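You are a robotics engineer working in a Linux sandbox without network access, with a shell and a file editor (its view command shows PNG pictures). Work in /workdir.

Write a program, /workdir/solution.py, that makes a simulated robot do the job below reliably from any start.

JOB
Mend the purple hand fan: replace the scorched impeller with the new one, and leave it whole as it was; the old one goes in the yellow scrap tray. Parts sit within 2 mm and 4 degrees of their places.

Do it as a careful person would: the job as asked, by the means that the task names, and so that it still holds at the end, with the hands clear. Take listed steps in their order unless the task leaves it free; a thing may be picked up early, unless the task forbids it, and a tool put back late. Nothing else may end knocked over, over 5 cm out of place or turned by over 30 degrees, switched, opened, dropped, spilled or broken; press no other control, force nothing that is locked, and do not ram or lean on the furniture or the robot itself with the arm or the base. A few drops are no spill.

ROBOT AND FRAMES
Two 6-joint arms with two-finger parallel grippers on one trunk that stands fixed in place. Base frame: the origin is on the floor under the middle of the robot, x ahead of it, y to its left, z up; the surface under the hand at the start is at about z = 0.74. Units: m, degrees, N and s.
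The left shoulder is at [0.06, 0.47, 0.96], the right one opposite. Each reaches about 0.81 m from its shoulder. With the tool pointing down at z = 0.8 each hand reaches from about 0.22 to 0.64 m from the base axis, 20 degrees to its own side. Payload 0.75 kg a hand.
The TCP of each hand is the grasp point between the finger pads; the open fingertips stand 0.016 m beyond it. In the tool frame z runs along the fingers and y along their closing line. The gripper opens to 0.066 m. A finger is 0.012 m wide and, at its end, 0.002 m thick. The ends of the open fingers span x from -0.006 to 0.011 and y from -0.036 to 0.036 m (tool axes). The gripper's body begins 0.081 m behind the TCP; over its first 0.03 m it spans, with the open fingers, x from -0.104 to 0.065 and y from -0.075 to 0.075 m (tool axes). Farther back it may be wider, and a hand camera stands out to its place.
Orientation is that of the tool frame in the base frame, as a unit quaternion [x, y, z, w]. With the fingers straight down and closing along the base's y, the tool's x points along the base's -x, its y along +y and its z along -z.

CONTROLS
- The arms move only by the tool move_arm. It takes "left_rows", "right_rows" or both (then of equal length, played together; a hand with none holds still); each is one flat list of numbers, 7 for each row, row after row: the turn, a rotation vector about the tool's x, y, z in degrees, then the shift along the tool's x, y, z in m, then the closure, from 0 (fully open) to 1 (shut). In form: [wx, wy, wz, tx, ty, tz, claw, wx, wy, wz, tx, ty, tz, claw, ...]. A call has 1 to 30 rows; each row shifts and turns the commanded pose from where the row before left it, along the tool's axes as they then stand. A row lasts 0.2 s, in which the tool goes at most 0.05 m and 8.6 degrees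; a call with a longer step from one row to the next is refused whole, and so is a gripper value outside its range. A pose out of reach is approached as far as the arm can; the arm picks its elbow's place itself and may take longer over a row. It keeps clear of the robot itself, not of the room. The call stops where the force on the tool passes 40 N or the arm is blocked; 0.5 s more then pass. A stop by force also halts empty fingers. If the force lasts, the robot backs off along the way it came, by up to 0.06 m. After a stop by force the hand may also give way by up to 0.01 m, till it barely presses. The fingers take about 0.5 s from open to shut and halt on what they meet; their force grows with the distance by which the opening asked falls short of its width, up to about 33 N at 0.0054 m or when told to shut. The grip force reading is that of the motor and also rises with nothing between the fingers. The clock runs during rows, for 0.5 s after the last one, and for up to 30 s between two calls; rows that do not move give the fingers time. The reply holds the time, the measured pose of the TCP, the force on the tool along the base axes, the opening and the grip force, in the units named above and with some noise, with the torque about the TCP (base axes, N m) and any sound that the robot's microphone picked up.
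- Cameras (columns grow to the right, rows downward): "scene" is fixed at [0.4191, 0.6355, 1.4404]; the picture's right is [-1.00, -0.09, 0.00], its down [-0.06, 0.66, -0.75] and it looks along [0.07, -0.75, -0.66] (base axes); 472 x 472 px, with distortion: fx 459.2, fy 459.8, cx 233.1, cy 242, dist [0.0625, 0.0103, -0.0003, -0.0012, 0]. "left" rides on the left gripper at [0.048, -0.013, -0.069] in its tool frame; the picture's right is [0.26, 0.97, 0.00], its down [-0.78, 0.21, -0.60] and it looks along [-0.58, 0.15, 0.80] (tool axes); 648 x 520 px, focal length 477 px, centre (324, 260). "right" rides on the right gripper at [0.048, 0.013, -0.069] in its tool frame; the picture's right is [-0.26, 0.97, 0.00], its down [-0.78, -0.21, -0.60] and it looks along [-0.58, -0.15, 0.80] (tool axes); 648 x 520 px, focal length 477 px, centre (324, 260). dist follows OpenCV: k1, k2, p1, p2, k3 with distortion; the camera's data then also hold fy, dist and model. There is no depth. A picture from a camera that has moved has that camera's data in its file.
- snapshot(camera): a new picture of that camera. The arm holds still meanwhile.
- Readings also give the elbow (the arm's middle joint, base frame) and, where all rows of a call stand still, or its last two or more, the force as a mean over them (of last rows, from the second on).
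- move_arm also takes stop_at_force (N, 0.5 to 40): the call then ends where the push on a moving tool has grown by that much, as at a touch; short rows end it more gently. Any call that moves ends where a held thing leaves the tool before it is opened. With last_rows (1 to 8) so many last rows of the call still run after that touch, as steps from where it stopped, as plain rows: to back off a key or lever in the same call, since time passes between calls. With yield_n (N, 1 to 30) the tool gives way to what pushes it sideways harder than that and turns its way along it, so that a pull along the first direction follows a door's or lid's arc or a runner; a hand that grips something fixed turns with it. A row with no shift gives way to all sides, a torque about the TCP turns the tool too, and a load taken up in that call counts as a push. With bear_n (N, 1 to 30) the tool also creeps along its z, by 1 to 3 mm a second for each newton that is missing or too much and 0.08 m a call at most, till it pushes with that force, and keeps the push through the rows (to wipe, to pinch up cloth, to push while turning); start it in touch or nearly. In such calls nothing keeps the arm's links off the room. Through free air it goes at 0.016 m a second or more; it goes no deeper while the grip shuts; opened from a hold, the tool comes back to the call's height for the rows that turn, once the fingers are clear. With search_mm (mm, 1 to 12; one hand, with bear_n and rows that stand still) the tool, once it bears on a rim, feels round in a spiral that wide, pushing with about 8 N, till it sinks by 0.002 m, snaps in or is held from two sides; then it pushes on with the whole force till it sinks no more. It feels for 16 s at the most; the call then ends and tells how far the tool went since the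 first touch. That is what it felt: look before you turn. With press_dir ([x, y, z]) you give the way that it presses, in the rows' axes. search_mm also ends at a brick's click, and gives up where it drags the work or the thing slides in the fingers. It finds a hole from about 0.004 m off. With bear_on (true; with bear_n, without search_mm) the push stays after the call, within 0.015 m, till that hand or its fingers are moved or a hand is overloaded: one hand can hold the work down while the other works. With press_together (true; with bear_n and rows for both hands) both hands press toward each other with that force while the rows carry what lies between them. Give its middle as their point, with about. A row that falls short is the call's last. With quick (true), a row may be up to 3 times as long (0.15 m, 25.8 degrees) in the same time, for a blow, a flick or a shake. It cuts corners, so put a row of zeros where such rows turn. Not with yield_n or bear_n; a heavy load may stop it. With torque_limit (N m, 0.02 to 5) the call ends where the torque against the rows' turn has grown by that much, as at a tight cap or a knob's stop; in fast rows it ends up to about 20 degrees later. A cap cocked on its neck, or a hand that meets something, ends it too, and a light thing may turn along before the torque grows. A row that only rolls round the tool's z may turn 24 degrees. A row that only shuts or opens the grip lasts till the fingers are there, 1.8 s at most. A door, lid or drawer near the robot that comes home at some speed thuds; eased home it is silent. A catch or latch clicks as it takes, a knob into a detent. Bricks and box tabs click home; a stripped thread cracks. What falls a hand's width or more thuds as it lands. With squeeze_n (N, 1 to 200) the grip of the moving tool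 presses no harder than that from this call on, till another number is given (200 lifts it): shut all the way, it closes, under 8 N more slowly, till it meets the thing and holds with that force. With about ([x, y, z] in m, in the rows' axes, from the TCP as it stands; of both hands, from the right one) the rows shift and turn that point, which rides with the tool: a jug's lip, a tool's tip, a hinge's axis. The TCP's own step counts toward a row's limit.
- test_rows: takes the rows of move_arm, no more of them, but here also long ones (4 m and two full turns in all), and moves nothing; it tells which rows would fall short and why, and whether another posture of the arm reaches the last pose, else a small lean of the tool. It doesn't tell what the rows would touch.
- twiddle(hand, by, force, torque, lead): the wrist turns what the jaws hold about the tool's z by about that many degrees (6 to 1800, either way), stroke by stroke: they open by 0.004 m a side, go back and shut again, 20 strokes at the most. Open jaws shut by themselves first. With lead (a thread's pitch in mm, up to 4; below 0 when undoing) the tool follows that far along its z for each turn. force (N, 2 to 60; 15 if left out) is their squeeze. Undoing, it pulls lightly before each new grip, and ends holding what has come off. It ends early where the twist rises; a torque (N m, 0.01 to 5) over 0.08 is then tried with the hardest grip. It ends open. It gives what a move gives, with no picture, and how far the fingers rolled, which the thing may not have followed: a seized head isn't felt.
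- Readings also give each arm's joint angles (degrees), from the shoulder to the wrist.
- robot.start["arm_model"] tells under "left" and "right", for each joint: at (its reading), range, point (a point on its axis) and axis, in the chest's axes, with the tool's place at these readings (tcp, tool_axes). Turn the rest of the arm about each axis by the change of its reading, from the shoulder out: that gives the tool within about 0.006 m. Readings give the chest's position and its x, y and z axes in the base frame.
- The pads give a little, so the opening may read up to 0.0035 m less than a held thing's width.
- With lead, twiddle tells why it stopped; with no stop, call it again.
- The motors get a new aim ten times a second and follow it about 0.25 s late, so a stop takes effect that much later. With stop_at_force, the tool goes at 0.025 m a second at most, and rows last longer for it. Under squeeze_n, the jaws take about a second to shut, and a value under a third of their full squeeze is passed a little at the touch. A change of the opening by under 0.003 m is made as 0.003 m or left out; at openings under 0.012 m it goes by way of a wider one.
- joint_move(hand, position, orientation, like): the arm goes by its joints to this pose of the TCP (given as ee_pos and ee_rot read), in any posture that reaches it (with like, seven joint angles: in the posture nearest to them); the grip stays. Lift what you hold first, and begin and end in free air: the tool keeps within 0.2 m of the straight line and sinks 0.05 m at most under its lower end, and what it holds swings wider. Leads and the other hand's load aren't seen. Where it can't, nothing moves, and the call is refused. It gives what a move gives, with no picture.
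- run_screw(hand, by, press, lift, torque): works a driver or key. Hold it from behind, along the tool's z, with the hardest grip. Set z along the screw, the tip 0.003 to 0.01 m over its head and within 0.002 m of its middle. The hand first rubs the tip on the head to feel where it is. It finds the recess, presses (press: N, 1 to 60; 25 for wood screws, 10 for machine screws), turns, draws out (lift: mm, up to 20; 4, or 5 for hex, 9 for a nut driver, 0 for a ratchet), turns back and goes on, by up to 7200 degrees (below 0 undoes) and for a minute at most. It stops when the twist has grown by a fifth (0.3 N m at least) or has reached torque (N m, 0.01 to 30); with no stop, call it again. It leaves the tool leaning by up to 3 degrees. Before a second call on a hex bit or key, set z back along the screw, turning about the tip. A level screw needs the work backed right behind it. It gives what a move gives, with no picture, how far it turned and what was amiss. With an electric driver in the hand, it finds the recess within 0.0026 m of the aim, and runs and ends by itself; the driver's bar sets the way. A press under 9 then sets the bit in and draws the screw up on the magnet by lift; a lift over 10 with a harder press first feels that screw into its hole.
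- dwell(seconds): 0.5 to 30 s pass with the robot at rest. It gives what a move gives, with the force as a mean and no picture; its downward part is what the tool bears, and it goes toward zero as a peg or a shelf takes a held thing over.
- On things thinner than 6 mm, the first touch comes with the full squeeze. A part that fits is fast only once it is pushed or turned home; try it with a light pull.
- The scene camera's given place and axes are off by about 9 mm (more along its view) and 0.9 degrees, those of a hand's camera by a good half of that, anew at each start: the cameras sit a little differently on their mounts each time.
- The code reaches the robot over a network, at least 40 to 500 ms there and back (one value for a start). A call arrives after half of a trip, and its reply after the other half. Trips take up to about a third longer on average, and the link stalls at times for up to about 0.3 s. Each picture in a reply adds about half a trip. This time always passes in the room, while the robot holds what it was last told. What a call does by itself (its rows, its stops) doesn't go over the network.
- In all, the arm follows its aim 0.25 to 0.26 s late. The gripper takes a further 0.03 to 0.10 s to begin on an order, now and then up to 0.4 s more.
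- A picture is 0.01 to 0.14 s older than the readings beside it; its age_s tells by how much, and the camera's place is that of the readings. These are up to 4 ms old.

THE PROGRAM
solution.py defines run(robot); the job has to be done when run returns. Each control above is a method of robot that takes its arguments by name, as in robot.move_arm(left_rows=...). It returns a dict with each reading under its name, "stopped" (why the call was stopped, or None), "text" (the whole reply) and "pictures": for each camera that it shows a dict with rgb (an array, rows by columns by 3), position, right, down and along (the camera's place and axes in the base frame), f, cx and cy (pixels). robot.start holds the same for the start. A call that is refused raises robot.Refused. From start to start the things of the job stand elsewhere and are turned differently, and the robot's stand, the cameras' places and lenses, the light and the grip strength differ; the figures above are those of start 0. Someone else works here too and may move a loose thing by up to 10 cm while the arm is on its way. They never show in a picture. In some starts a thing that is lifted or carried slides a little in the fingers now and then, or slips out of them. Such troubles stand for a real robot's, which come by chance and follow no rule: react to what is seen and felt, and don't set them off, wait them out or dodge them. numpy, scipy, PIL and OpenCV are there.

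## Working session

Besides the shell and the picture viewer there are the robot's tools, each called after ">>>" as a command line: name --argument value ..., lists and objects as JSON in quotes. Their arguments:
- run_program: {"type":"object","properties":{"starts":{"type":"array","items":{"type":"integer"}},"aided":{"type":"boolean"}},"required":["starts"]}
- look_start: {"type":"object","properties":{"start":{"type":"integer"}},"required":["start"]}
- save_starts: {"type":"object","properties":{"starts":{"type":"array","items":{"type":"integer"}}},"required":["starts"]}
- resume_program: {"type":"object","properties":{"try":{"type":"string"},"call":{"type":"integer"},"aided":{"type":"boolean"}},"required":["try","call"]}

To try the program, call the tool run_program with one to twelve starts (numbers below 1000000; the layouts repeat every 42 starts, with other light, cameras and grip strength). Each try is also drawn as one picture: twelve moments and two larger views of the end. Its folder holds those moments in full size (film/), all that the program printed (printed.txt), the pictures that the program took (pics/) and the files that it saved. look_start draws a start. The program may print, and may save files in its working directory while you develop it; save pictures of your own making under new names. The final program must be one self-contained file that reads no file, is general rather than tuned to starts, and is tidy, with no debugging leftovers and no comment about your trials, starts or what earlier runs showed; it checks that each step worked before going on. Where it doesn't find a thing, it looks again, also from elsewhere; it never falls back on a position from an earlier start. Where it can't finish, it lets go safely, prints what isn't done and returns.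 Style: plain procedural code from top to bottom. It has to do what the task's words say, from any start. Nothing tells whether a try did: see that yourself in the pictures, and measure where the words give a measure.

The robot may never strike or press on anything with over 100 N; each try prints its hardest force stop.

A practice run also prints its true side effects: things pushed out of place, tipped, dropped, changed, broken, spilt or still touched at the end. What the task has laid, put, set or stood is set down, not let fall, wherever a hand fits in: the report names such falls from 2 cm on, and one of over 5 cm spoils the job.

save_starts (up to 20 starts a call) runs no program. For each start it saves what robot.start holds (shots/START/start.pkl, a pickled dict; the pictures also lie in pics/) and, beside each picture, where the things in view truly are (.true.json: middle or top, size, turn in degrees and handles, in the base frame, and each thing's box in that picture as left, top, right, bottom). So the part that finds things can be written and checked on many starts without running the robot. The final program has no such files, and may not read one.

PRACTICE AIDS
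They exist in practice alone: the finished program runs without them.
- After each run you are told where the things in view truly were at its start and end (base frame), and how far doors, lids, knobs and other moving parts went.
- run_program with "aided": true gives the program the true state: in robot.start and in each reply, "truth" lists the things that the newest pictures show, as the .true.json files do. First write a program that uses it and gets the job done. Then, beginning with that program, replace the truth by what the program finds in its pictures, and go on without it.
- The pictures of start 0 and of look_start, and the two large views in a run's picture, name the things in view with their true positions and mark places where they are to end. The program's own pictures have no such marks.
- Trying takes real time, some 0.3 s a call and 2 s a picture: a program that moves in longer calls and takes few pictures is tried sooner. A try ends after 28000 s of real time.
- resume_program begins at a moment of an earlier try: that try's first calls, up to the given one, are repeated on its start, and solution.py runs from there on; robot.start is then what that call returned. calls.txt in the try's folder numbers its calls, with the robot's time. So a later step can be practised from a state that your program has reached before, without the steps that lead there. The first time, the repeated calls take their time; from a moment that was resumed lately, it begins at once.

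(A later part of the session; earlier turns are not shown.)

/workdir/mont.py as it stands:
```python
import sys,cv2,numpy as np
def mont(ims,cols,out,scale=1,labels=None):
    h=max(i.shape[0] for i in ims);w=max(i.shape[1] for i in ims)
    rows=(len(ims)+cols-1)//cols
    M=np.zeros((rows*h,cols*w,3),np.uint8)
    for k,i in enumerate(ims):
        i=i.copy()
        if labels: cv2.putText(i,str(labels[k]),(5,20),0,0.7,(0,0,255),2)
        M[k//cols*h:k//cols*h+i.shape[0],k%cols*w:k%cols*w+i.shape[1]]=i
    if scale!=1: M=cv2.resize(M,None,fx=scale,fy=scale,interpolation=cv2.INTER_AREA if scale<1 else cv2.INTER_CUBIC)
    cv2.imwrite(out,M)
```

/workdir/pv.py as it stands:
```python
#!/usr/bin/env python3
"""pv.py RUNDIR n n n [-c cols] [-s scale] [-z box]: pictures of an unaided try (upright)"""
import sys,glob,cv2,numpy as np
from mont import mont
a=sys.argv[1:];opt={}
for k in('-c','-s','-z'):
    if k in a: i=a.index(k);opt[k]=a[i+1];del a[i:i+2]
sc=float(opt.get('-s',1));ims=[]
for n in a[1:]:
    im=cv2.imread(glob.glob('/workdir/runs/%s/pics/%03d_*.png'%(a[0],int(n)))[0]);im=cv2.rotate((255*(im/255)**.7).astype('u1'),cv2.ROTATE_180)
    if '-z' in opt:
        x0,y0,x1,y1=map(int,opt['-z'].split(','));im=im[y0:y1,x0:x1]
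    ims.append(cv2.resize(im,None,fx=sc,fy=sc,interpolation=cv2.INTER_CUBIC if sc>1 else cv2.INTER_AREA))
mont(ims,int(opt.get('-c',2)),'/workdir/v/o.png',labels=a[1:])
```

View /workdir/runs/031_start138/film.png

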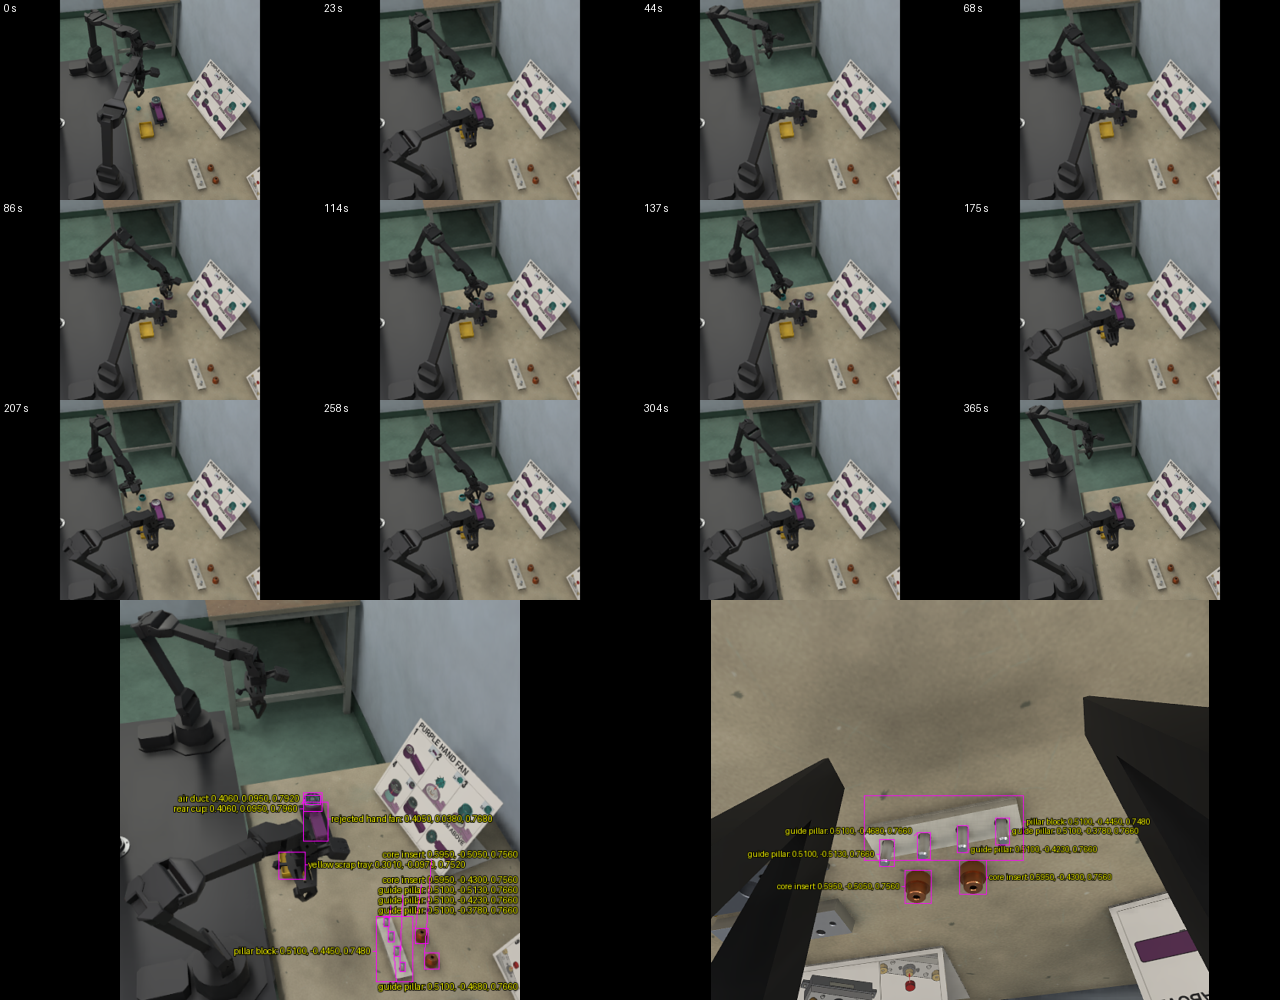

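>>> run_program --starts '[150,151,152,153,154,155,156,157,158,159,160,161]'

```text
start 150: the program ran to its end; ended at 413 s after 245 calls; force stops 0; side effects: none; picture: runs/032_start150/film.png
truly, at the start (base frame, m): air duct middle [0.355, 0.095, 0.792], turned -90.0 degrees; new impeller middle [0.236, 0.139, 0.747], turned 63.0 degrees; rear cup middle [0.355, 0.095, 0.796], turned -90.0 degrees; scorched impeller middle [0.355, 0.095, 0.791], turned -90.0 degrees; yellow scrap tray top [0.328, -0.138, 0.744], turned 152.0 degrees; rejected hand fan middle [0.355, 0.038, 0.768], turned -90.0 degrees; yellow scrap tray middle [0.328, -0.138, 0.752], turned 152.0 degrees; hand fan leaflet middle [0.624, -0.017, 0.873], turned -106.0 degrees
truly, at the end (base frame, m): air duct middle [0.356, 0.095, 0.792], turned -90.0 degrees; new impeller middle [0.355, 0.095, 0.791], turned 167.0 degrees; rear cup middle [0.355, 0.095, 0.796], turned -91.0 degrees; guide pillar middle [0.46, -0.377, 0.766], turned -90.0 degrees; guide pillar middle [0.46, -0.422, 0.766], turned -90.0 degrees; guide pillar middle [0.46, -0.467, 0.766], turned -90.0 degrees; pillar block middle [0.46, -0.445, 0.748], turned -90.0 degrees; guide pillar middle [0.46, -0.512, 0.766], turned -90.0 degrees; yellow scrap tray middle [0.329, -0.137, 0.752], turned 152.0 degrees; core insert middle [0.545, -0.43, 0.756], turned -90.0 degrees; core insert middle [0.545, -0.505, 0.756], turned -90.0 degrees; rejected hand fan middle [0.355, 0.038, 0.768], turned -90.0 degrees
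The fan is mended and the scorched impeller lies in the tray.

start 151: the program ran to its end; ended at 443 s after 285 calls; force stops 0; side effects: none; picture: runs/032_start151/film.png
truly, at the start (base frame, m): air duct middle [0.455, 0.045, 0.792], turned -90.0 degrees; new impeller middle [0.548, -0.038, 0.747], turned -102.0 degrees; rear cup middle [0.455, 0.045, 0.796], turned -90.0 degrees; scorched impeller middle [0.455, 0.045, 0.791], turned -90.0 degrees; yellow scrap tray top [0.321, -0.052, 0.744], turned -92.0 degrees; yellow scrap tray middle [0.321, -0.052, 0.752], turned -92.0 degrees; rejected hand fan middle [0.455, -0.012, 0.768], turned -90.0 degrees; hand fan leaflet middle [0.702, -0.08, 0.873], turned -90.0 degrees
truly, at the end (base frame, m): air duct middle [0.455, 0.045, 0.792], turned -90.0 degrees; new impeller middle [0.455, 0.045, 0.791], turned -141.0 degrees; rear cup middle [0.455, 0.045, 0.796], turned -90.0 degrees; scorched impeller middle [0.328, -0.063, 0.751], turned -78.0 degrees; guide pillar middle [0.56, -0.427, 0.766], turned -90.0 degrees; guide pillar middle [0.56, -0.472, 0.766], turned -90.0 degrees; guide pillar middle [0.56, -0.517, 0.766], turned -90.0 degrees; pillar block middle [0.56, -0.495, 0.748], turned -90.0 degrees; yellow scrap tray middle [0.322, -0.053, 0.752], turned -92.0 degrees; guide pillar middle [0.56, -0.562, 0.766], turned -90.0 degrees
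The fan is mended and the scorched impeller lies in the tray.

start 152: the program ran to its end; ended at 380 s after 261 calls; force stops 0; side effects: none; picture: runs/032_start152/film.png
truly, at the start (base frame, m): air duct middle [0.355, 0.095, 0.792], turned -90.0 degrees; new impeller middle [0.277, -0.237, 0.747], turned -168.0 degrees; rear cup middle [0.355, 0.095, 0.796], turned -90.0 degrees; scorched impeller middle [0.355, 0.095, 0.791], turned -90.0 degrees; yellow scrap tray top [0.47, -0.055, 0.744], turned -90.0 degrees; rejected hand fan middle [0.355, 0.038, 0.768], turned -90.0 degrees; yellow scrap tray middle [0.47, -0.055, 0.752], turned -90.0 degrees; hand fan leaflet middle [0.652, 0.045, 0.873], turned -85.0 degrees
truly, at the end (base frame, m): air duct middle [0.355, 0.094, 0.792], turned -91.0 degrees; new impeller middle [0.355, 0.095, 0.791], turned -141.0 degrees; rear cup middle [0.355, 0.095, 0.796], turned -91.0 degrees; scorched impeller middle [0.48, -0.054, 0.751], turned -82.0 degrees; yellow scrap tray top [0.467, -0.055, 0.744], turned -90.0 degrees; guide pillar middle [0.46, -0.378, 0.766], turned -90.0 degrees; guide pillar middle [0.46, -0.423, 0.766], turned -90.0 degrees; guide pillar middle [0.46, -0.468, 0.766], turned -90.0 degrees; pillar block middle [0.46, -0.445, 0.748], turned -90.0 degrees; guide pillar middle [0.46, -0.513, 0.766], turned -90.0 degrees; core insert middle [0.545, -0.43, 0.756], turned -90.0 degrees; core insert middle [0.545, -0.505, 0.756], turned -90.0 degrees; rejected hand fan middle [0.355, 0.038, 0.768], turned -90.0 degrees; yellow scrap tray middle [0.467, -0.055, 0.752], turned -90.0 degrees
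The fan is mended and the scorched impeller lies in the tray.

start 153: the program ran to its end; ended at 436 s after 282 calls; force stops 0; side effects: none; picture: runs/032_start153/film.png
truly, at the start (base frame, m): air duct middle [0.455, 0.095, 0.792], turned -90.0 degrees; new impeller middle [0.353, -0.003, 0.747], turned -147.0 degrees; rear cup middle [0.455, 0.095, 0.796], turned -90.0 degrees; scorched impeller middle [0.455, 0.095, 0.791], turned -90.0 degrees; yellow scrap tray top [0.57, -0.055, 0.744], turned -90.0 degrees; rejected hand fan middle [0.455, 0.038, 0.768], turned -90.0 degrees; yellow scrap tray middle [0.57, -0.055, 0.752], turned -90.0 degrees; guide pillar middle [0.56, -0.378, 0.766], turned -90.0 degrees
truly, at the end (base frame, m): air duct middle [0.455, 0.095, 0.792], turned -90.0 degrees; new impeller middle [0.455, 0.095, 0.791], turned -141.0 degrees; rear cup middle [0.455, 0.095, 0.796], turned -91.0 degrees; scorched impeller middle [0.578, -0.053, 0.751], turned -133.0 degrees; yellow scrap tray top [0.571, -0.054, 0.744], turned -90.0 degrees; guide pillar middle [0.56, -0.378, 0.766], turned -90.0 degrees; guide pillar middle [0.56, -0.423, 0.766], turned -90.0 degrees; guide pillar middle [0.56, -0.468, 0.766], turned -90.0 degrees; pillar block middle [0.56, -0.445, 0.748], turned -90.0 degrees; guide pillar middle [0.56, -0.513, 0.766], turned -90.0 degrees; rejected hand fan middle [0.455, 0.038, 0.768], turned -90.0 degrees; core insert middle [0.645, -0.43, 0.756], turned -90.0 degrees
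The fan is mended and the scorched impeller lies in the tray.

start 154: the program ran to its end; ended at 448 s after 268 calls; force stops 0; side effects: none; picture: runs/032_start154/film.png
truly, at the start (base frame, m): air duct middle [0.405, 0.145, 0.792], turned -90.0 degrees; new impeller middle [0.288, 0.002, 0.747], turned -89.0 degrees; rear cup middle [0.405, 0.145, 0.796], turned -90.0 degrees; yellow scrap tray top [0.52, -0.005, 0.744], turned -90.0 degrees; rejected hand fan middle [0.405, 0.088, 0.768], turned -90.0 degrees; yellow scrap tray middle [0.52, -0.005, 0.752], turned -90.0 degrees; guide pillar middle [0.51, -0.373, 0.766], turned -90.0 degrees; pillar block middle [0.51, -0.395, 0.748], turned -90.0 degrees; guide pillar middle [0.51, -0.418, 0.766], turned -90.0 degrees; hand fan leaflet middle [0.733, 0.011, 0.873], turned -105.0 degrees
truly, at the end (base frame, m): air duct middle [0.405, 0.145, 0.792], turned -89.0 degrees; new impeller middle [0.406, 0.145, 0.791], turned -90.0 degrees; rear cup middle [0.406, 0.145, 0.796], turned -91.0 degrees; scorched impeller middle [0.536, -0.009, 0.751], turned -76.0 degrees; yellow scrap tray top [0.519, -0.004, 0.744], turned -90.0 degrees; guide pillar middle [0.51, -0.373, 0.766], turned -90.0 degrees; guide pillar middle [0.51, -0.328, 0.766], turned -90.0 degrees; guide pillar middle [0.51, -0.418, 0.766], turned -90.0 degrees; pillar block middle [0.51, -0.395, 0.748], turned -90.0 degrees; guide pillar middle [0.51, -0.463, 0.766], turned -90.0 degrees; rejected hand fan middle [0.405, 0.088, 0.768], turned -90.0 degrees; core insert middle [0.595, -0.38, 0.756], turned -90.0 degrees; core insert middle [0.595, -0.455, 0.756], turned -90.0 degrees
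The fan is mended and the scorched impeller lies in the tray.

start 155: the program ran to its end; ended at 434 s after 283 calls; force stops 0; side effects: none; picture: runs/032_start155/film.png
truly, at the start (base frame, m): air duct middle [0.405, -0.005, 0.792], turned -90.0 degrees; new impeller middle [0.307, 0.072, 0.747], turned 137.0 degrees; rear cup middle [0.405, -0.005, 0.796], turned -90.0 degrees; scorched impeller middle [0.405, -0.005, 0.791], turned -90.0 degrees; yellow scrap tray top [0.52, -0.155, 0.744], turned -90.0 degrees; rejected hand fan middle [0.405, -0.062, 0.768], turned -90.0 degrees; yellow scrap tray middle [0.52, -0.155, 0.752], turned -90.0 degrees; hand fan leaflet middle [0.702, -0.066, 0.873], turned -96.0 degrees; guide pillar middle [0.51, -0.477, 0.766], turned -90.0 degrees; guide pillar middle [0.51, -0.522, 0.766], turned -90.0 degrees
truly, at the end (base frame, m): air duct middle [0.405, -0.005, 0.792], turned -91.0 degrees; new impeller middle [0.405, -0.005, 0.791], turned 167.0 degrees; rear cup middle [0.405, -0.005, 0.796], turned -90.0 degrees; scorched impeller middle [0.531, -0.154, 0.751], turned -162.0 degrees; yellow scrap tray top [0.521, -0.154, 0.744], turned -90.0 degrees; guide pillar middle [0.51, -0.477, 0.766], turned -90.0 degrees; guide pillar middle [0.51, -0.522, 0.766], turned -90.0 degrees; pillar block middle [0.51, -0.545, 0.748], turned -90.0 degrees; guide pillar middle [0.51, -0.567, 0.766], turned -90.0 degrees; rejected hand fan middle [0.405, -0.062, 0.768], turned -90.0 degrees; yellow scrap tray middle [0.521, -0.154, 0.752], turned -90.0 degrees; core insert middle [0.595, -0.53, 0.756], turned -90.0 degrees
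The fan is mended and the scorched impeller lies in the tray.

start 156: the program ran to its end; ended at 342 s after 250 calls; force stops 0; side effects: none; picture: runs/032_start156/film.png
truly, at the start (base frame, m): air duct middle [0.405, 0.095, 0.792], turned -90.0 degrees; new impeller middle [0.541, 0.113, 0.747], turned -101.0 degrees; rear cup middle [0.405, 0.095, 0.796], turned -90.0 degrees; scorched impeller middle [0.405, 0.095, 0.791], turned -90.0 degrees; yellow scrap tray top [0.52, -0.055, 0.744], turned -90.0 degrees; rejected hand fan middle [0.405, 0.038, 0.768], turned -90.0 degrees; yellow scrap tray middle [0.52, -0.055, 0.752], turned -90.0 degrees; hand fan leaflet middle [0.737, 0.046, 0.873], turned -85.0 degrees
truly, at the end (base frame, m): air duct middle [0.406, 0.095, 0.792], turned -90.0 degrees; new impeller middle [0.406, 0.095, 0.791], turned -90.0 degrees; rear cup middle [0.406, 0.095, 0.796], turned -90.0 degrees; scorched impeller middle [0.52, -0.052, 0.751], turned -90.0 degrees; yellow scrap tray top [0.514, -0.058, 0.744], turned -89.0 degrees; guide pillar middle [0.51, -0.378, 0.766], turned -90.0 degrees; guide pillar middle [0.51, -0.423, 0.766], turned -90.0 degrees; guide pillar middle [0.51, -0.468, 0.766], turned -90.0 degrees; pillar block middle [0.51, -0.445, 0.748], turned -90.0 degrees; guide pillar middle [0.51, -0.513, 0.766], turned -90.0 degrees; rejected hand fan middle [0.406, 0.038, 0.768], turned -90.0 degrees; core insert middle [0.595, -0.43, 0.756], turned -90.0 degrees; core insert middle [0.595, -0.505, 0.756], turned -90.0 degrees
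The fan is mended and the scorched impeller lies in the tray.

start 157: the program ran to its end; ended at 379 s after 272 calls; force stops 0; side effects: none; picture: runs/032_start157/film.png
truly, at the start (base frame, m): air duct middle [0.405, 0.095, 0.792], turned -90.0 degrees; new impeller middle [0.309, -0.079, 0.747], turned 171.0 degrees; rear cup middle [0.405, 0.095, 0.796], turned -90.0 degrees; scorched impeller middle [0.405, 0.095, 0.791], turned -90.0 degrees; yellow scrap tray top [0.52, -0.055, 0.744], turned -90.0 degrees; rejected hand fan middle [0.405, 0.038, 0.768], turned -90.0 degrees; yellow scrap tray middle [0.52, -0.055, 0.752], turned -90.0 degrees; guide pillar middle [0.51, -0.378, 0.766], turned -90.0 degrees; guide pillar middle [0.51, -0.423, 0.766], turned -90.0 degrees
truly, at the end (base frame, m): air duct middle [0.405, 0.095, 0.792], turned -91.0 degrees; new impeller middle [0.405, 0.095, 0.791], turned -142.0 degrees; rear cup middle [0.405, 0.095, 0.796], turned -91.0 degrees; scorched impeller middle [0.532, -0.056, 0.751], turned -93.0 degrees; yellow scrap tray top [0.52, -0.053, 0.744], turned -90.0 degrees; guide pillar middle [0.51, -0.378, 0.766], turned -90.0 degrees; guide pillar middle [0.51, -0.423, 0.766], turned -90.0 degrees; guide pillar middle [0.51, -0.468, 0.766], turned -90.0 degrees; pillar block middle [0.51, -0.445, 0.748], turned -90.0 degrees; guide pillar middle [0.51, -0.513, 0.766], turned -90.0 degrees; core insert middle [0.595, -0.43, 0.756], turned -90.0 degrees; rejected hand fan middle [0.405, 0.038, 0.768], turned -90.0 degrees; core insert middle [0.595, -0.505, 0.756], turned -90.0 degrees
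Trouble: the new impeller is not where it was
The fan is mended and the scorched impeller lies in the tray.

start 158: the program ran to its end; ended at 376 s after 265 calls; force stops 0; side effects: none; picture: runs/032_start158/film.png
truly, at the start (base frame, m): air duct middle [0.405, 0.095, 0.792], turned -90.0 degrees; new impeller middle [0.497, 0.139, 0.747], turned 67.0 degrees; rear cup middle [0.405, 0.095, 0.796], turned -90.0 degrees; scorched impeller middle [0.405, 0.095, 0.791], turned -90.0 degrees; yellow scrap tray top [0.52, -0.055, 0.744], turned -90.0 degrees; rejected hand fan middle [0.405, 0.038, 0.768], turned -90.0 degrees; yellow scrap tray middle [0.52, -0.055, 0.752], turned -90.0 degrees; hand fan leaflet middle [0.703, 0.049, 0.873], turned -91.0 degrees
truly, at the end (base frame, m): air duct middle [0.406, 0.095, 0.792], turned -91.0 degrees; new impeller middle [0.406, 0.095, 0.791], turned 64.0 degrees; rear cup middle [0.406, 0.095, 0.796], turned -90.0 degrees; scorched impeller middle [0.522, -0.055, 0.751], turned -94.0 degrees; yellow scrap tray top [0.518, -0.057, 0.744], turned -90.0 degrees; guide pillar middle [0.51, -0.378, 0.766], turned -90.0 degrees; guide pillar middle [0.51, -0.423, 0.766], turned -90.0 degrees; guide pillar middle [0.51, -0.468, 0.766], turned -90.0 degrees; pillar block middle [0.51, -0.445, 0.748], turned -90.0 degrees; guide pillar middle [0.51, -0.513, 0.766], turned -90.0 degrees; core insert middle [0.595, -0.43, 0.756], turned -90.0 degrees; rejected hand fan middle [0.405, 0.038, 0.768], turned -90.0 degrees; core insert middle [0.595, -0.505, 0.756], turned -90.0 degrees
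The fan is mended and the scorched impeller lies in the tray.

start 159: the program ran to its end; ended at 364 s after 255 calls; force stops 0; side effects: none; picture: runs/032_start159/film.png
truly, at the start (base frame, m): air duct middle [0.505, 0.195, 0.792], turned -90.0 degrees; new impeller middle [0.337, 0.08, 0.747], turned 69.0 degrees; rear cup middle [0.505, 0.195, 0.796], turned -90.0 degrees; scorched impeller middle [0.505, 0.195, 0.791], turned -90.0 degrees; yellow scrap tray top [0.62, 0.045, 0.744], turned -90.0 degrees; rejected hand fan middle [0.505, 0.138, 0.768], turned -90.0 degrees
truly, at the end (base frame, m): air duct middle [0.505, 0.195, 0.792], turned -90.0 degrees; new impeller middle [0.505, 0.195, 0.791], turned 63.0 degrees; rear cup middle [0.505, 0.195, 0.796], turned -91.0 degrees; scorched impeller middle [0.623, 0.042, 0.751], turned -92.0 degrees; yellow scrap tray top [0.615, 0.044, 0.744], turned -90.0 degrees; rejected hand fan middle [0.505, 0.138, 0.768], turned -90.0 degrees; guide pillar middle [0.61, -0.368, 0.766], turned -90.0 degrees; guide pillar middle [0.61, -0.323, 0.766], turned -90.0 degrees; guide pillar middle [0.61, -0.413, 0.766], turned -90.0 degrees; guide pillar middle [0.61, -0.278, 0.766], turned -90.0 degrees; pillar block middle [0.61, -0.345, 0.748], turned -90.0 degrees
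The fan is mended and the scorched impeller lies in the tray.

start 160: the program ran to its end; ended at 377 s after 260 calls; force stops 0; side effects: none; picture: runs/032_start160/film.png
truly, at the start (base frame, m): air duct middle [0.405, 0.145, 0.792], turned -90.0 degrees; new impeller middle [0.42, -0.099, 0.747], turned -91.0 degrees; rear cup middle [0.405, 0.145, 0.796], turned -90.0 degrees; scorched impeller middle [0.405, 0.145, 0.791], turned -90.0 degrees; yellow scrap tray top [0.52, -0.005, 0.744], turned -90.0 degrees; rejected hand fan middle [0.405, 0.088, 0.768], turned -90.0 degrees; yellow scrap tray middle [0.52, -0.005, 0.752], turned -90.0 degrees
truly, at the end (base frame, m): air duct middle [0.405, 0.146, 0.792], turned -90.0 degrees; new impeller middle [0.404, 0.145, 0.791], turned -90.0 degrees; rear cup middle [0.404, 0.145, 0.796], turned -90.0 degrees; scorched impeller middle [0.533, -0.007, 0.751], turned -91.0 degrees; yellow scrap tray top [0.518, 0.0, 0.744], turned -90.0 degrees; guide pillar middle [0.51, -0.373, 0.766], turned -90.0 degrees; guide pillar middle [0.51, -0.328, 0.766], turned -90.0 degrees; guide pillar middle [0.51, -0.418, 0.766], turned -90.0 degrees; guide pillar middle [0.51, -0.463, 0.766], turned -90.0 degrees; pillar block middle [0.51, -0.395, 0.748], turned -90.0 degrees; rejected hand fan middle [0.405, 0.088, 0.768], turned -90.0 degrees; core insert middle [0.595, -0.38, 0.756], turned -90.0 degrees; core insert middle [0.595, -0.455, 0.756], turned -90.0 degrees
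The fan is mended and the scorched impeller lies in the tray.

start 161: the program ran to its end; ended at 386 s after 265 calls; force stops 0; side effects: none; picture: runs/032_start161/film.png
truly, at the start (base frame, m): air duct middle [0.355, 0.145, 0.792], turned -90.0 degrees; new impeller middle [0.328, -0.134, 0.747], turned -11.0 degrees; rear cup middle [0.355, 0.145, 0.796], turned -90.0 degrees; scorched impeller middle [0.355, 0.145, 0.791], turned -90.0 degrees; yellow scrap tray top [0.47, -0.005, 0.744], turned -90.0 degrees; rejected hand fan middle [0.355, 0.088, 0.768], turned -90.0 degrees; yellow scrap tray middle [0.47, -0.005, 0.752], turned -90.0 degrees; guide pillar middle [0.46, -0.328, 0.766], turned -90.0 degrees; hand fan leaflet middle [0.666, -0.029, 0.873], turned -82.0 degrees; guide pillar middle [0.46, -0.373, 0.766], turned -90.0 degrees; pillar block middle [0.46, -0.395, 0.748], turned -90.0 degrees; guide pillar middle [0.46, -0.418, 0.766], turned -90.0 degrees; core insert middle [0.545, -0.38, 0.756], turned -90.0 degrees
truly, at the end (base frame, m): air duct middle [0.355, 0.145, 0.792], turned -90.0 degrees; new impeller middle [0.355, 0.145, 0.791], turned 14.0 degrees; rear cup middle [0.355, 0.145, 0.796], turned -91.0 degrees; scorched impeller middle [0.474, -0.007, 0.751], turned -62.0 degrees; yellow scrap tray top [0.47, -0.005, 0.744], turned -90.0 degrees; guide pillar middle [0.46, -0.373, 0.766], turned -90.0 degrees; guide pillar middle [0.46, -0.328, 0.766], turned -90.0 degrees; guide pillar middle [0.46, -0.418, 0.766], turned -90.0 degrees; pillar block middle [0.46, -0.395, 0.748], turned -90.0 degrees; guide pillar middle [0.46, -0.463, 0.766], turned -90.0 degrees; rejected hand fan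 middle [0.355, 0.088, 0.768], turned -90.0 degrees; core insert middle [0.545, -0.38, 0.756], turned -90.0 degrees; core insert middle [0.545, -0.455, 0.756], turned -90.0 degrees
The fan is mended and the scorched impeller lies in the tray.
```

```bash
cd /workdir; python3 - <<'E'
import glob,cv2,numpy as np
from mont import mont
ims=[];lab=[]
for d in('031_start138','032_start150'):
    best=[]
    for f in sorted(glob.glob('runs/%s/pics/*_[lr]*.png'%d)):
        im=cv2.imread(f).astype(float);b,g,r=im[...,0],im[...,1],im[...,2]
        if ((b<.45*g)&(r>g)&(g>60)).sum()>6000: best.append(f)
    for f in best[-2:]:
        ims.append(cv2.rotate(cv2.imread(f),cv2.ROTATE_180));lab.append(d[-3:]+' '+f.split('/')[-1])
mont(ims,4,'v/o.png',.55,lab)
E
```

```text
(no output)
```

View /workdir/v/o.png

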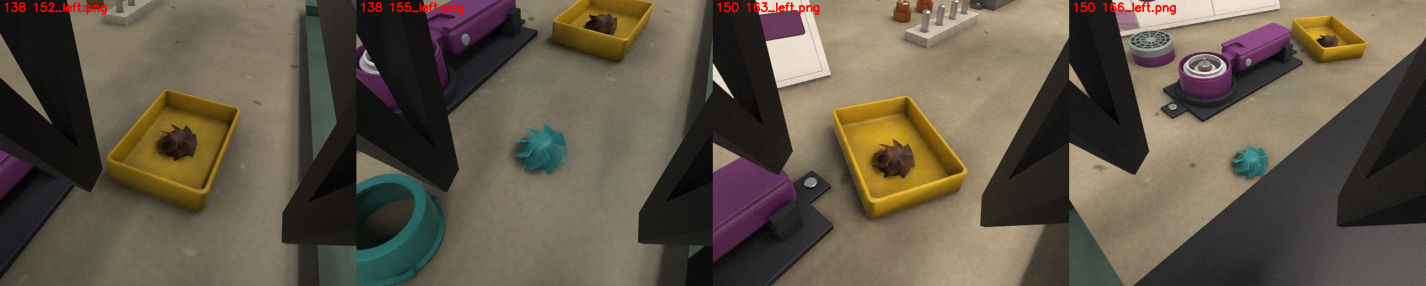

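>>> run_program --starts '[162,163,164,165,166,167,168,172,175,177,178,179]'

```text
start 162: the program ran to its end; ended at 329 s after 247 calls; force stops 0; side effects: none; picture: runs/033_start162/film.png
truly, at the start (base frame, m): air duct middle [0.405, 0.095, 0.792], turned -90.0 degrees; new impeller middle [0.329, -0.12, 0.747], turned -152.0 degrees; rear cup middle [0.405, 0.095, 0.796], turned -90.0 degrees; scorched impeller middle [0.405, 0.095, 0.791], turned -90.0 degrees; yellow scrap tray top [0.309, 0.012, 0.744], turned -82.0 degrees; yellow scrap tray middle [0.309, 0.012, 0.752], turned -82.0 degrees; rejected hand fan middle [0.405, 0.038, 0.768], turned -90.0 degrees; hand fan leaflet middle [0.64, -0.012, 0.873], turned -81.0 degrees; guide pillar middle [0.51, -0.378, 0.766], turned -90.0 degrees; pillar block middle [0.51, -0.445, 0.748], turned -90.0 degrees
truly, at the end (base frame, m): air duct middle [0.406, 0.095, 0.792], turned -90.0 degrees; new impeller middle [0.406, 0.095, 0.791], turned -90.0 degrees; rear cup middle [0.406, 0.095, 0.796], turned -90.0 degrees; scorched impeller middle [0.311, 0.013, 0.751], turned -76.0 degrees; yellow scrap tray top [0.309, 0.012, 0.744], turned -82.0 degrees; guide pillar middle [0.51, -0.378, 0.766], turned -90.0 degrees; guide pillar middle [0.51, -0.423, 0.766], turned -90.0 degrees; guide pillar middle [0.51, -0.468, 0.766], turned -90.0 degrees; pillar block middle [0.51, -0.445, 0.748], turned -90.0 degrees; guide pillar middle [0.51, -0.513, 0.766], turned -90.0 degrees; rejected hand fan middle [0.405, 0.038, 0.768], turned -90.0 degrees; core insert middle [0.595, -0.43, 0.756], turned -90.0 degrees; yellow scrap tray middle [0.309, 0.012, 0.752], turned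 -82.0 degrees; core insert middle [0.595, -0.505, 0.756], turned -90.0 degrees
The fan is mended and the scorched impeller lies in the tray.

start 163: the program ran to its end; ended at 473 s after 288 calls; force stops 0; side effects: none; picture: runs/033_start163/film.png
truly, at the start (base frame, m): air duct middle [0.455, 0.095, 0.792], turned -90.0 degrees; new impeller middle [0.361, 0.088, 0.747], turned 136.0 degrees; rear cup middle [0.455, 0.095, 0.796], turned -90.0 degrees; scorched impeller middle [0.455, 0.095, 0.791], turned -90.0 degrees; yellow scrap tray top [0.57, -0.055, 0.744], turned -90.0 degrees; rejected hand fan middle [0.455, 0.038, 0.768], turned -90.0 degrees; yellow scrap tray middle [0.57, -0.055, 0.752], turned -90.0 degrees; pillar block middle [0.56, -0.445, 0.748], turned -90.0 degrees; hand fan leaflet middle [0.785, -0.007, 0.873], turned -82.0 degrees; core insert middle [0.645, -0.43, 0.756], turned -90.0 degrees
truly, at the end (base frame, m): air duct middle [0.455, 0.095, 0.792], turned -90.0 degrees; new impeller middle [0.455, 0.095, 0.791], turned 167.0 degrees; rear cup middle [0.455, 0.095, 0.796], turned -90.0 degrees; scorched impeller middle [0.569, -0.052, 0.751], turned -136.0 degrees; yellow scrap tray top [0.571, -0.054, 0.744], turned -90.0 degrees; guide pillar middle [0.56, -0.378, 0.766], turned -90.0 degrees; guide pillar middle [0.56, -0.423, 0.766], turned -90.0 degrees; guide pillar middle [0.56, -0.468, 0.766], turned -90.0 degrees; pillar block middle [0.56, -0.445, 0.748], turned -90.0 degrees; guide pillar middle [0.56, -0.513, 0.766], turned -90.0 degrees; rejected hand fan middle [0.455, 0.038, 0.768], turned -90.0 degrees; core insert middle [0.645, -0.43, 0.756], turned -90.0 degrees
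Trouble: the new impeller is not where it was
The fan is mended and the scorched impeller lies in the tray.

start 164: the program ran to its end; ended at 452 s after 307 calls; force stops 0; side effects: none; picture: runs/033_start164/film.png
truly, at the start (base frame, m): air duct middle [0.455, 0.095, 0.792], turned -90.0 degrees; new impeller middle [0.342, -0.108, 0.747], turned -28.0 degrees; rear cup middle [0.455, 0.095, 0.796], turned -90.0 degrees; scorched impeller middle [0.455, 0.095, 0.791], turned -90.0 degrees; yellow scrap tray top [0.57, -0.055, 0.744], turned -90.0 degrees; rejected hand fan middle [0.455, 0.038, 0.768], turned -90.0 degrees; yellow scrap tray middle [0.57, -0.055, 0.752], turned -90.0 degrees; guide pillar middle [0.56, -0.377, 0.766], turned -90.0 degrees
truly, at the end (base frame, m): air duct middle [0.455, 0.094, 0.792], turned -91.0 degrees; new impeller middle [0.455, 0.095, 0.791], turned 13.0 degrees; rear cup middle [0.455, 0.095, 0.796], turned -90.0 degrees; scorched impeller middle [0.571, -0.055, 0.751], turned -136.0 degrees; yellow scrap tray top [0.57, -0.055, 0.744], turned -90.0 degrees; guide pillar middle [0.56, -0.377, 0.766], turned -90.0 degrees; guide pillar middle [0.56, -0.422, 0.766], turned -90.0 degrees; guide pillar middle [0.56, -0.467, 0.766], turned -90.0 degrees; pillar block middle [0.56, -0.445, 0.748], turned -90.0 degrees; guide pillar middle [0.56, -0.512, 0.766], turned -90.0 degrees; rejected hand fan middle [0.455, 0.038, 0.768], turned -90.0 degrees
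The fan is mended and the scorched impeller lies in the tray.

start 165: the program ran to its end; ended at 468 s after 290 calls; force stops 0; side effects: none; picture: runs/033_start165/film.png
truly, at the start (base frame, m): air duct middle [0.455, 0.045, 0.792], turned -90.0 degrees; new impeller middle [0.348, 0.079, 0.747], turned 158.0 degrees; rear cup middle [0.455, 0.045, 0.796], turned -90.0 degrees; scorched impeller middle [0.455, 0.045, 0.791], turned -90.0 degrees; yellow scrap tray top [0.57, -0.105, 0.744], turned -90.0 degrees; rejected hand fan middle [0.455, -0.012, 0.768], turned -90.0 degrees; yellow scrap tray middle [0.57, -0.105, 0.752], turned -90.0 degrees; guide pillar middle [0.56, -0.428, 0.766], turned -90.0 degrees; guide pillar middle [0.56, -0.473, 0.766], turned -90.0 degrees; pillar block middle [0.56, -0.495, 0.748], turned -90.0 degrees; guide pillar middle [0.56, -0.518, 0.766], turned -90.0 degrees; hand fan leaflet middle [0.778, -0.031, 0.873], turned -74.0 degrees; core insert middle [0.645, -0.48, 0.756], turned -90.0 degrees; guide pillar middle [0.56, -0.563, 0.766], turned -90.0 degrees
truly, at the end (base frame, m): air duct middle [0.455, 0.045, 0.792], turned -90.0 degrees; new impeller middle [0.455, 0.045, 0.791], turned 117.0 degrees; rear cup middle [0.455, 0.045, 0.796], turned -90.0 degrees; scorched impeller middle [0.576, -0.104, 0.751], turned -154.0 degrees; yellow scrap tray top [0.57, -0.105, 0.744], turned -90.0 degrees; guide pillar middle [0.56, -0.428, 0.766], turned -90.0 degrees; guide pillar middle [0.56, -0.473, 0.766], turned -90.0 degrees; guide pillar middle [0.56, -0.518, 0.766], turned -90.0 degrees; pillar block middle [0.56, -0.495, 0.748], turned -90.0 degrees; guide pillar middle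 [0.56, -0.563, 0.766], turned -90.0 degrees
The fan is mended and the scorched impeller lies in the tray.

start 166: the program ran to its end; ended at 444 s after 262 calls; force stops 0; side effects: none; picture: runs/033_start166/film.png
truly, at the start (base frame, m): air duct middle [0.405, 0.095, 0.792], turned -90.0 degrees; new impeller middle [0.32, -0.132, 0.747], turned -36.0 degrees; rear cup middle [0.405, 0.095, 0.796], turned -90.0 degrees; scorched impeller middle [0.405, 0.095, 0.791], turned -90.0 degrees; yellow scrap tray top [0.52, -0.055, 0.744], turned -90.0 degrees; yellow scrap tray middle [0.52, -0.055, 0.752], turned -90.0 degrees; rejected hand fan middle [0.405, 0.038, 0.768], turned -90.0 degrees; pillar block middle [0.51, -0.445, 0.748], turned -90.0 degrees; core insert middle [0.595, -0.43, 0.756], turned -90.0 degrees; hand fan leaflet middle [0.729, 0.025, 0.873], turned -81.0 degrees
truly, at the end (base frame, m): air duct middle [0.406, 0.094, 0.792], turned -90.0 degrees; new impeller middle [0.405, 0.095, 0.791], turned 14.0 degrees; rear cup middle [0.405, 0.095, 0.796], turned -90.0 degrees; scorched impeller middle [0.532, -0.062, 0.751], turned -93.0 degrees; yellow scrap tray top [0.519, -0.055, 0.744], turned -90.0 degrees; guide pillar middle [0.51, -0.377, 0.766], turned -90.0 degrees; guide pillar middle [0.51, -0.422, 0.766], turned -90.0 degrees; guide pillar middle [0.51, -0.467, 0.766], turned -90.0 degrees; pillar block middle [0.51, -0.445, 0.748], turned -90.0 degrees; guide pillar middle [0.51, -0.512, 0.766], turned -90.0 degrees; rejected hand fan middle [0.405, 0.038, 0.768], turned -90.0 degrees; core insert middle [0.595, -0.43, 0.756], turned -90.0 degrees; core insert middle [0.595, -0.505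, 0.756], turned -90.0 degrees
The fan is mended and the scorched impeller lies in the tray.

start 167: the program ran to its end; ended at 466 s after 291 calls; force stops 0; side effects: none; picture: runs/033_start167/film.png
truly, at the start (base frame, m): air duct middle [0.455, 0.045, 0.792], turned -90.0 degrees; new impeller middle [0.374, -0.168, 0.747], turned -52.0 degrees; rear cup middle [0.455, 0.045, 0.796], turned -90.0 degrees; scorched impeller middle [0.455, 0.045, 0.791], turned -90.0 degrees; yellow scrap tray top [0.339, -0.071, 0.744], turned -174.0 degrees; rejected hand fan middle [0.455, -0.012, 0.768], turned -90.0 degrees; yellow scrap tray middle [0.339, -0.071, 0.752], turned -174.0 degrees; hand fan leaflet middle [0.652, -0.078, 0.873], turned -97.0 degrees; guide pillar middle [0.56, -0.428, 0.766], turned -90.0 degrees; guide pillar middle [0.56, -0.473, 0.766], turned -90.0 degrees
truly, at the end (base frame, m): air duct middle [0.455, 0.044, 0.792], turned -90.0 degrees; new impeller middle [0.455, 0.044, 0.791], turned -38.0 degrees; rear cup middle [0.455, 0.044, 0.796], turned -90.0 degrees; scorched impeller middle [0.34, -0.077, 0.751], turned -121.0 degrees; yellow scrap tray top [0.339, -0.071, 0.744], turned -174.0 degrees; guide pillar middle [0.56, -0.428, 0.766], turned -90.0 degrees; guide pillar middle [0.56, -0.473, 0.766], turned -90.0 degrees; guide pillar middle [0.56, -0.518, 0.766], turned -90.0 degrees; pillar block middle [0.56, -0.495, 0.748], turned -90.0 degrees; yellow scrap tray middle [0.339, -0.071, 0.752], turned -174.0 degrees; guide pillar middle [0.56, -0.563, 0.766], turned -90.0 degrees
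Trouble: the cup does not sit in its place
The fan is mended and the scorched impeller lies in the tray.

start 168: the program ran to its end; ended at 535 s after 314 calls; force stops 0; side effects: none; picture: runs/033_start168/film.png
truly, at the start (base frame, m): air duct middle [0.455, 0.095, 0.792], turned -90.0 degrees; new impeller middle [0.58, 0.071, 0.747], turned -72.0 degrees; rear cup middle [0.455, 0.095, 0.796], turned -90.0 degrees; scorched impeller middle [0.455, 0.095, 0.791], turned -90.0 degrees; yellow scrap tray top [0.57, -0.055, 0.744], turned -90.0 degrees; rejected hand fan middle [0.455, 0.038, 0.768], turned -90.0 degrees; yellow scrap tray middle [0.57, -0.055, 0.752], turned -90.0 degrees
truly, at the end (base frame, m): air duct middle [0.455, 0.096, 0.792], turned -90.0 degrees; new impeller middle [0.455, 0.095, 0.791], turned -89.0 degrees; rear cup middle [0.455, 0.095, 0.796], turned -90.0 degrees; scorched impeller middle [0.574, -0.054, 0.751], turned -137.0 degrees; yellow scrap tray top [0.57, -0.054, 0.744], turned -90.0 degrees; guide pillar middle [0.56, -0.377, 0.766], turned -90.0 degrees; guide pillar middle [0.56, -0.422, 0.766], turned -90.0 degrees; guide pillar middle [0.56, -0.467, 0.766], turned -90.0 degrees; pillar block middle [0.56, -0.445, 0.748], turned -90.0 degrees; guide pillar middle [0.56, -0.512, 0.766], turned -90.0 degrees; rejected hand fan middle [0.455, 0.038, 0.768], turned -90.0 degrees; core insert middle [0.645, -0.43, 0.756], turned -90.0 degrees
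The fan is mended and the scorched impeller lies in the tray.

start 172: the program ran to its end; ended at 487 s after 321 calls; force stops 0; side effects: none; picture: runs/033_start172/film.png
truly, at the start (base frame, m): air duct middle [0.505, 0.095, 0.792], turned -90.0 degrees; new impeller middle [0.498, -0.121, 0.747], turned 156.0 degrees; rear cup middle [0.505, 0.095, 0.796], turned -90.0 degrees; scorched impeller middle [0.505, 0.095, 0.791], turned -90.0 degrees; yellow scrap tray top [0.62, -0.055, 0.744], turned -90.0 degrees; rejected hand fan middle [0.505, 0.038, 0.768], turned -90.0 degrees; yellow scrap tray middle [0.62, -0.055, 0.752], turned -90.0 degrees
truly, at the end (base frame, m): air duct middle [0.506, 0.095, 0.792], turned -90.0 degrees; new impeller middle [0.506, 0.095, 0.791], turned 165.0 degrees; rear cup middle [0.506, 0.095, 0.796], turned -91.0 degrees; scorched impeller middle [0.63, -0.053, 0.751], turned -117.0 degrees; yellow scrap tray top [0.623, -0.053, 0.744], turned -90.0 degrees; guide pillar middle [0.61, -0.378, 0.766], turned -90.0 degrees; guide pillar middle [0.61, -0.423, 0.766], turned -90.0 degrees; guide pillar middle [0.61, -0.468, 0.766], turned -90.0 degrees; pillar block middle [0.61, -0.445, 0.748], turned -90.0 degrees; guide pillar middle [0.61, -0.513, 0.766], turned -90.0 degrees
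The fan is mended and the scorched impeller lies in the tray.

start 175: the program ran to its end; ended at 377 s after 259 calls; force stops 0; side effects: none; picture: runs/033_start175/film.png
truly, at the start (base frame, m): air duct middle [0.455, 0.145, 0.792], turned -90.0 degrees; new impeller middle [0.495, 0.252, 0.747], turned 121.0 degrees; rear cup middle [0.455, 0.145, 0.796], turned -90.0 degrees; scorched impeller middle [0.455, 0.145, 0.791], turned -90.0 degrees; yellow scrap tray top [0.57, -0.005, 0.744], turned -90.0 degrees; rejected hand fan middle [0.455, 0.088, 0.768], turned -90.0 degrees; yellow scrap tray middle [0.57, -0.005, 0.752], turned -90.0 degrees; guide pillar middle [0.56, -0.327, 0.766], turned -90.0 degrees
truly, at the end (base frame, m): air duct middle [0.456, 0.145, 0.792], turned -91.0 degrees; new impeller middle [0.456, 0.145, 0.791], turned 115.0 degrees; rear cup middle [0.456, 0.145, 0.796], turned -91.0 degrees; scorched impeller middle [0.582, -0.005, 0.751], turned -88.0 degrees; yellow scrap tray top [0.571, -0.006, 0.744], turned -90.0 degrees; guide pillar middle [0.56, -0.372, 0.766], turned -90.0 degrees; guide pillar middle [0.56, -0.327, 0.766], turned -90.0 degrees; guide pillar middle [0.56, -0.417, 0.766], turned -90.0 degrees; guide pillar middle [0.56, -0.462, 0.766], turned -90.0 degrees; pillar block middle [0.56, -0.395, 0.748], turned -90.0 degrees; rejected hand fan middle [0.455, 0.088, 0.768], turned -90.0 degrees; core insert middle [0.645, -0.38, 0.756], turned -90.0 degrees
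The fan is mended and the scorched impeller lies in the tray.

start 177: the program ran to its end; ended at 479 s after 289 calls; force stops 0; side effects: none; picture: runs/033_start177/film.png
truly, at the start (base frame, m): air duct middle [0.455, 0.045, 0.792], turned -90.0 degrees; new impeller middle [0.358, -0.166, 0.747], turned -164.0 degrees; rear cup middle [0.455, 0.045, 0.796], turned -90.0 degrees; scorched impeller middle [0.455, 0.045, 0.791], turned -90.0 degrees; yellow scrap tray top [0.344, 0.02, 0.744], turned -9.0 degrees; rejected hand fan middle [0.455, -0.012, 0.768], turned -90.0 degrees; yellow scrap tray middle [0.344, 0.02, 0.752], turned -9.0 degrees; hand fan leaflet middle [0.675, -0.088, 0.873], turned -111.0 degrees
truly, at the end (base frame, m): air duct middle [0.455, 0.044, 0.792], turned -90.0 degrees; new impeller middle [0.455, 0.045, 0.791], turned -142.0 degrees; rear cup middle [0.455, 0.045, 0.796], turned -90.0 degrees; scorched impeller middle [0.341, 0.013, 0.751], turned -134.0 degrees; yellow scrap tray top [0.344, 0.02, 0.744], turned -9.0 degrees; guide pillar middle [0.56, -0.427, 0.766], turned -90.0 degrees; guide pillar middle [0.56, -0.472, 0.766], turned -90.0 degrees; guide pillar middle [0.56, -0.517, 0.766], turned -90.0 degrees; pillar block middle [0.56, -0.495, 0.748], turned -90.0 degrees; guide pillar middle [0.56, -0.562, 0.766], turned -90.0 degrees; yellow scrap tray middle [0.344, 0.02, 0.752], turned -9.0 degrees
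The fan is mended and the scorched impeller lies in the tray.

start 178: the program ran to its end; ended at 435 s after 320 calls; force stops 0; side effects: none; picture: runs/033_start178/film.png
truly, at the start (base frame, m): air duct middle [0.455, 0.045, 0.792], turned -90.0 degrees; new impeller middle [0.349, -0.3, 0.747], turned 94.0 degrees; rear cup middle [0.455, 0.045, 0.796], turned -90.0 degrees; scorched impeller middle [0.455, 0.045, 0.791], turned -90.0 degrees; yellow scrap tray top [0.57, -0.105, 0.744], turned -90.0 degrees; rejected hand fan middle [0.455, -0.012, 0.768], turned -90.0 degrees; yellow scrap tray middle [0.57, -0.105, 0.752], turned -90.0 degrees
truly, at the end (base frame, m): air duct middle [0.456, 0.045, 0.792], turned -91.0 degrees; new impeller middle [0.455, 0.045, 0.791], turned 115.0 degrees; rear cup middle [0.455, 0.045, 0.796], turned -90.0 degrees; scorched impeller middle [0.58, -0.107, 0.751], turned -154.0 degrees; yellow scrap tray top [0.571, -0.105, 0.744], turned -90.0 degrees; guide pillar middle [0.56, -0.428, 0.766], turned -90.0 degrees; guide pillar middle [0.56, -0.473, 0.766], turned -90.0 degrees; guide pillar middle [0.56, -0.518, 0.766], turned -90.0 degrees; pillar block middle [0.56, -0.495, 0.748], turned -90.0 degrees; guide pillar middle [0.56, -0.563, 0.766], turned -90.0 degrees
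The fan is mended and the scorched impeller lies in the tray.

start 179: the program ran to its end; ended at 385 s after 250 calls; force stops 0; side effects: none; picture: runs/033_start179/film.png
truly, at the start (base frame, m): air duct middle [0.405, 0.145, 0.792], turned -90.0 degrees; new impeller middle [0.237, 0.1, 0.747], turned 102.0 degrees; rear cup middle [0.405, 0.145, 0.796], turned -90.0 degrees; scorched impeller middle [0.405, 0.145, 0.791], turned -90.0 degrees; yellow scrap tray top [0.52, -0.005, 0.744], turned -90.0 degrees; rejected hand fan middle [0.405, 0.088, 0.768], turned -90.0 degrees; yellow scrap tray middle [0.52, -0.005, 0.752], turned -90.0 degrees; hand fan leaflet middle [0.687, 0.075, 0.873], turned -90.0 degrees
truly, at the end (base frame, m): air duct middle [0.406, 0.145, 0.792], turned -90.0 degrees; new impeller middle [0.406, 0.145, 0.791], turned 165.0 degrees; rear cup middle [0.406, 0.145, 0.796], turned -90.0 degrees; scorched impeller middle [0.535, -0.015, 0.751], turned -90.0 degrees; yellow scrap tray top [0.519, -0.005, 0.744], turned -90.0 degrees; guide pillar middle [0.51, -0.372, 0.766], turned -90.0 degrees; guide pillar middle [0.51, -0.327, 0.766], turned -90.0 degrees; guide pillar middle [0.51, -0.417, 0.766], turned -90.0 degrees; pillar block middle [0.51, -0.395, 0.748], turned -90.0 degrees; guide pillar middle [0.51, -0.462, 0.766], turned -90.0 degrees; rejected hand fan middle [0.405, 0.088, 0.768], turned -90.0 degrees; core insert middle [0.595, -0.38, 0.756], turned -90.0 degrees; core insert middle [0.595, -0.455, 0.756], turned -90.0 degrees
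The fan is mended and the scorched impeller lies in the tray.
```

```bash
cd /workdir; ls runs/033_start167/pics/*.png | tail -9 | xargs -n1 basename | tr '\n' ' '; tail -52 runs/033_start167/calls.txt | tr '\n' ';'; ./pv.py 033_start167 $(ls runs/033_start167/pics/*.png | tail -6 | xargs -n1 basename | cut -c1-3) -c 3 -s 0.72
```

```text
283_left.png 286_left.png 289_left.png 291_left.png 302_left.png 305_left.png 307_left.png 326_left.png 332_left.png 240 388.2 s move_arm;241 391.2 s move_arm;242 392.4 s move_arm;243 392.8 s snapshot;244 394.8 s move_arm;245 396.4 s move_arm;246 396.7 s snapshot;247 398.4 s move_arm;248 399.8 s move_arm;249 400.1 s snapshot;250 402.0 s move_arm;251 402.3 s snapshot;252 403.8 s move_arm;253 405.0 s move_arm;254 407.0 s move_arm;255 409.0 s move_arm;256 411.0 s move_arm;257 412.2 s move_arm;258 413.4 s move_arm;259 414.9 s move_arm;260 417.1 s move_arm;261 417.4 s snapshot;262 419.9 s move_arm;263 421.8 s move_arm;264 422.1 s snapshot;265 424.1 s move_arm;266 424.3 s snapshot;267 427.3 s move_arm;268 429.3 s move_arm;269 430.5 s move_arm;270 431.9 s move_arm;271 433.7 s move_arm;272 435.8 s move_arm;273 437.6 s move_arm;274 439.4 s move_arm;275 441.2 s move_arm;276 443.0 s move_arm;277 444.8 s move_arm;278 448.2 s move_arm;279 449.2 s move_arm;280 450.6 s move_arm;281 453.6 s move_arm;282 454.8 s move_arm;283 455.1 s snapshot;284 456.5 s move_arm;285 457.6 s move_arm;286 458.9 s move_arm;287 460.2 s move_arm;288 461.4 s move_arm;289 461.7 s snapshot;290 465.0 s move_arm;291 466.1 s move_arm;
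```

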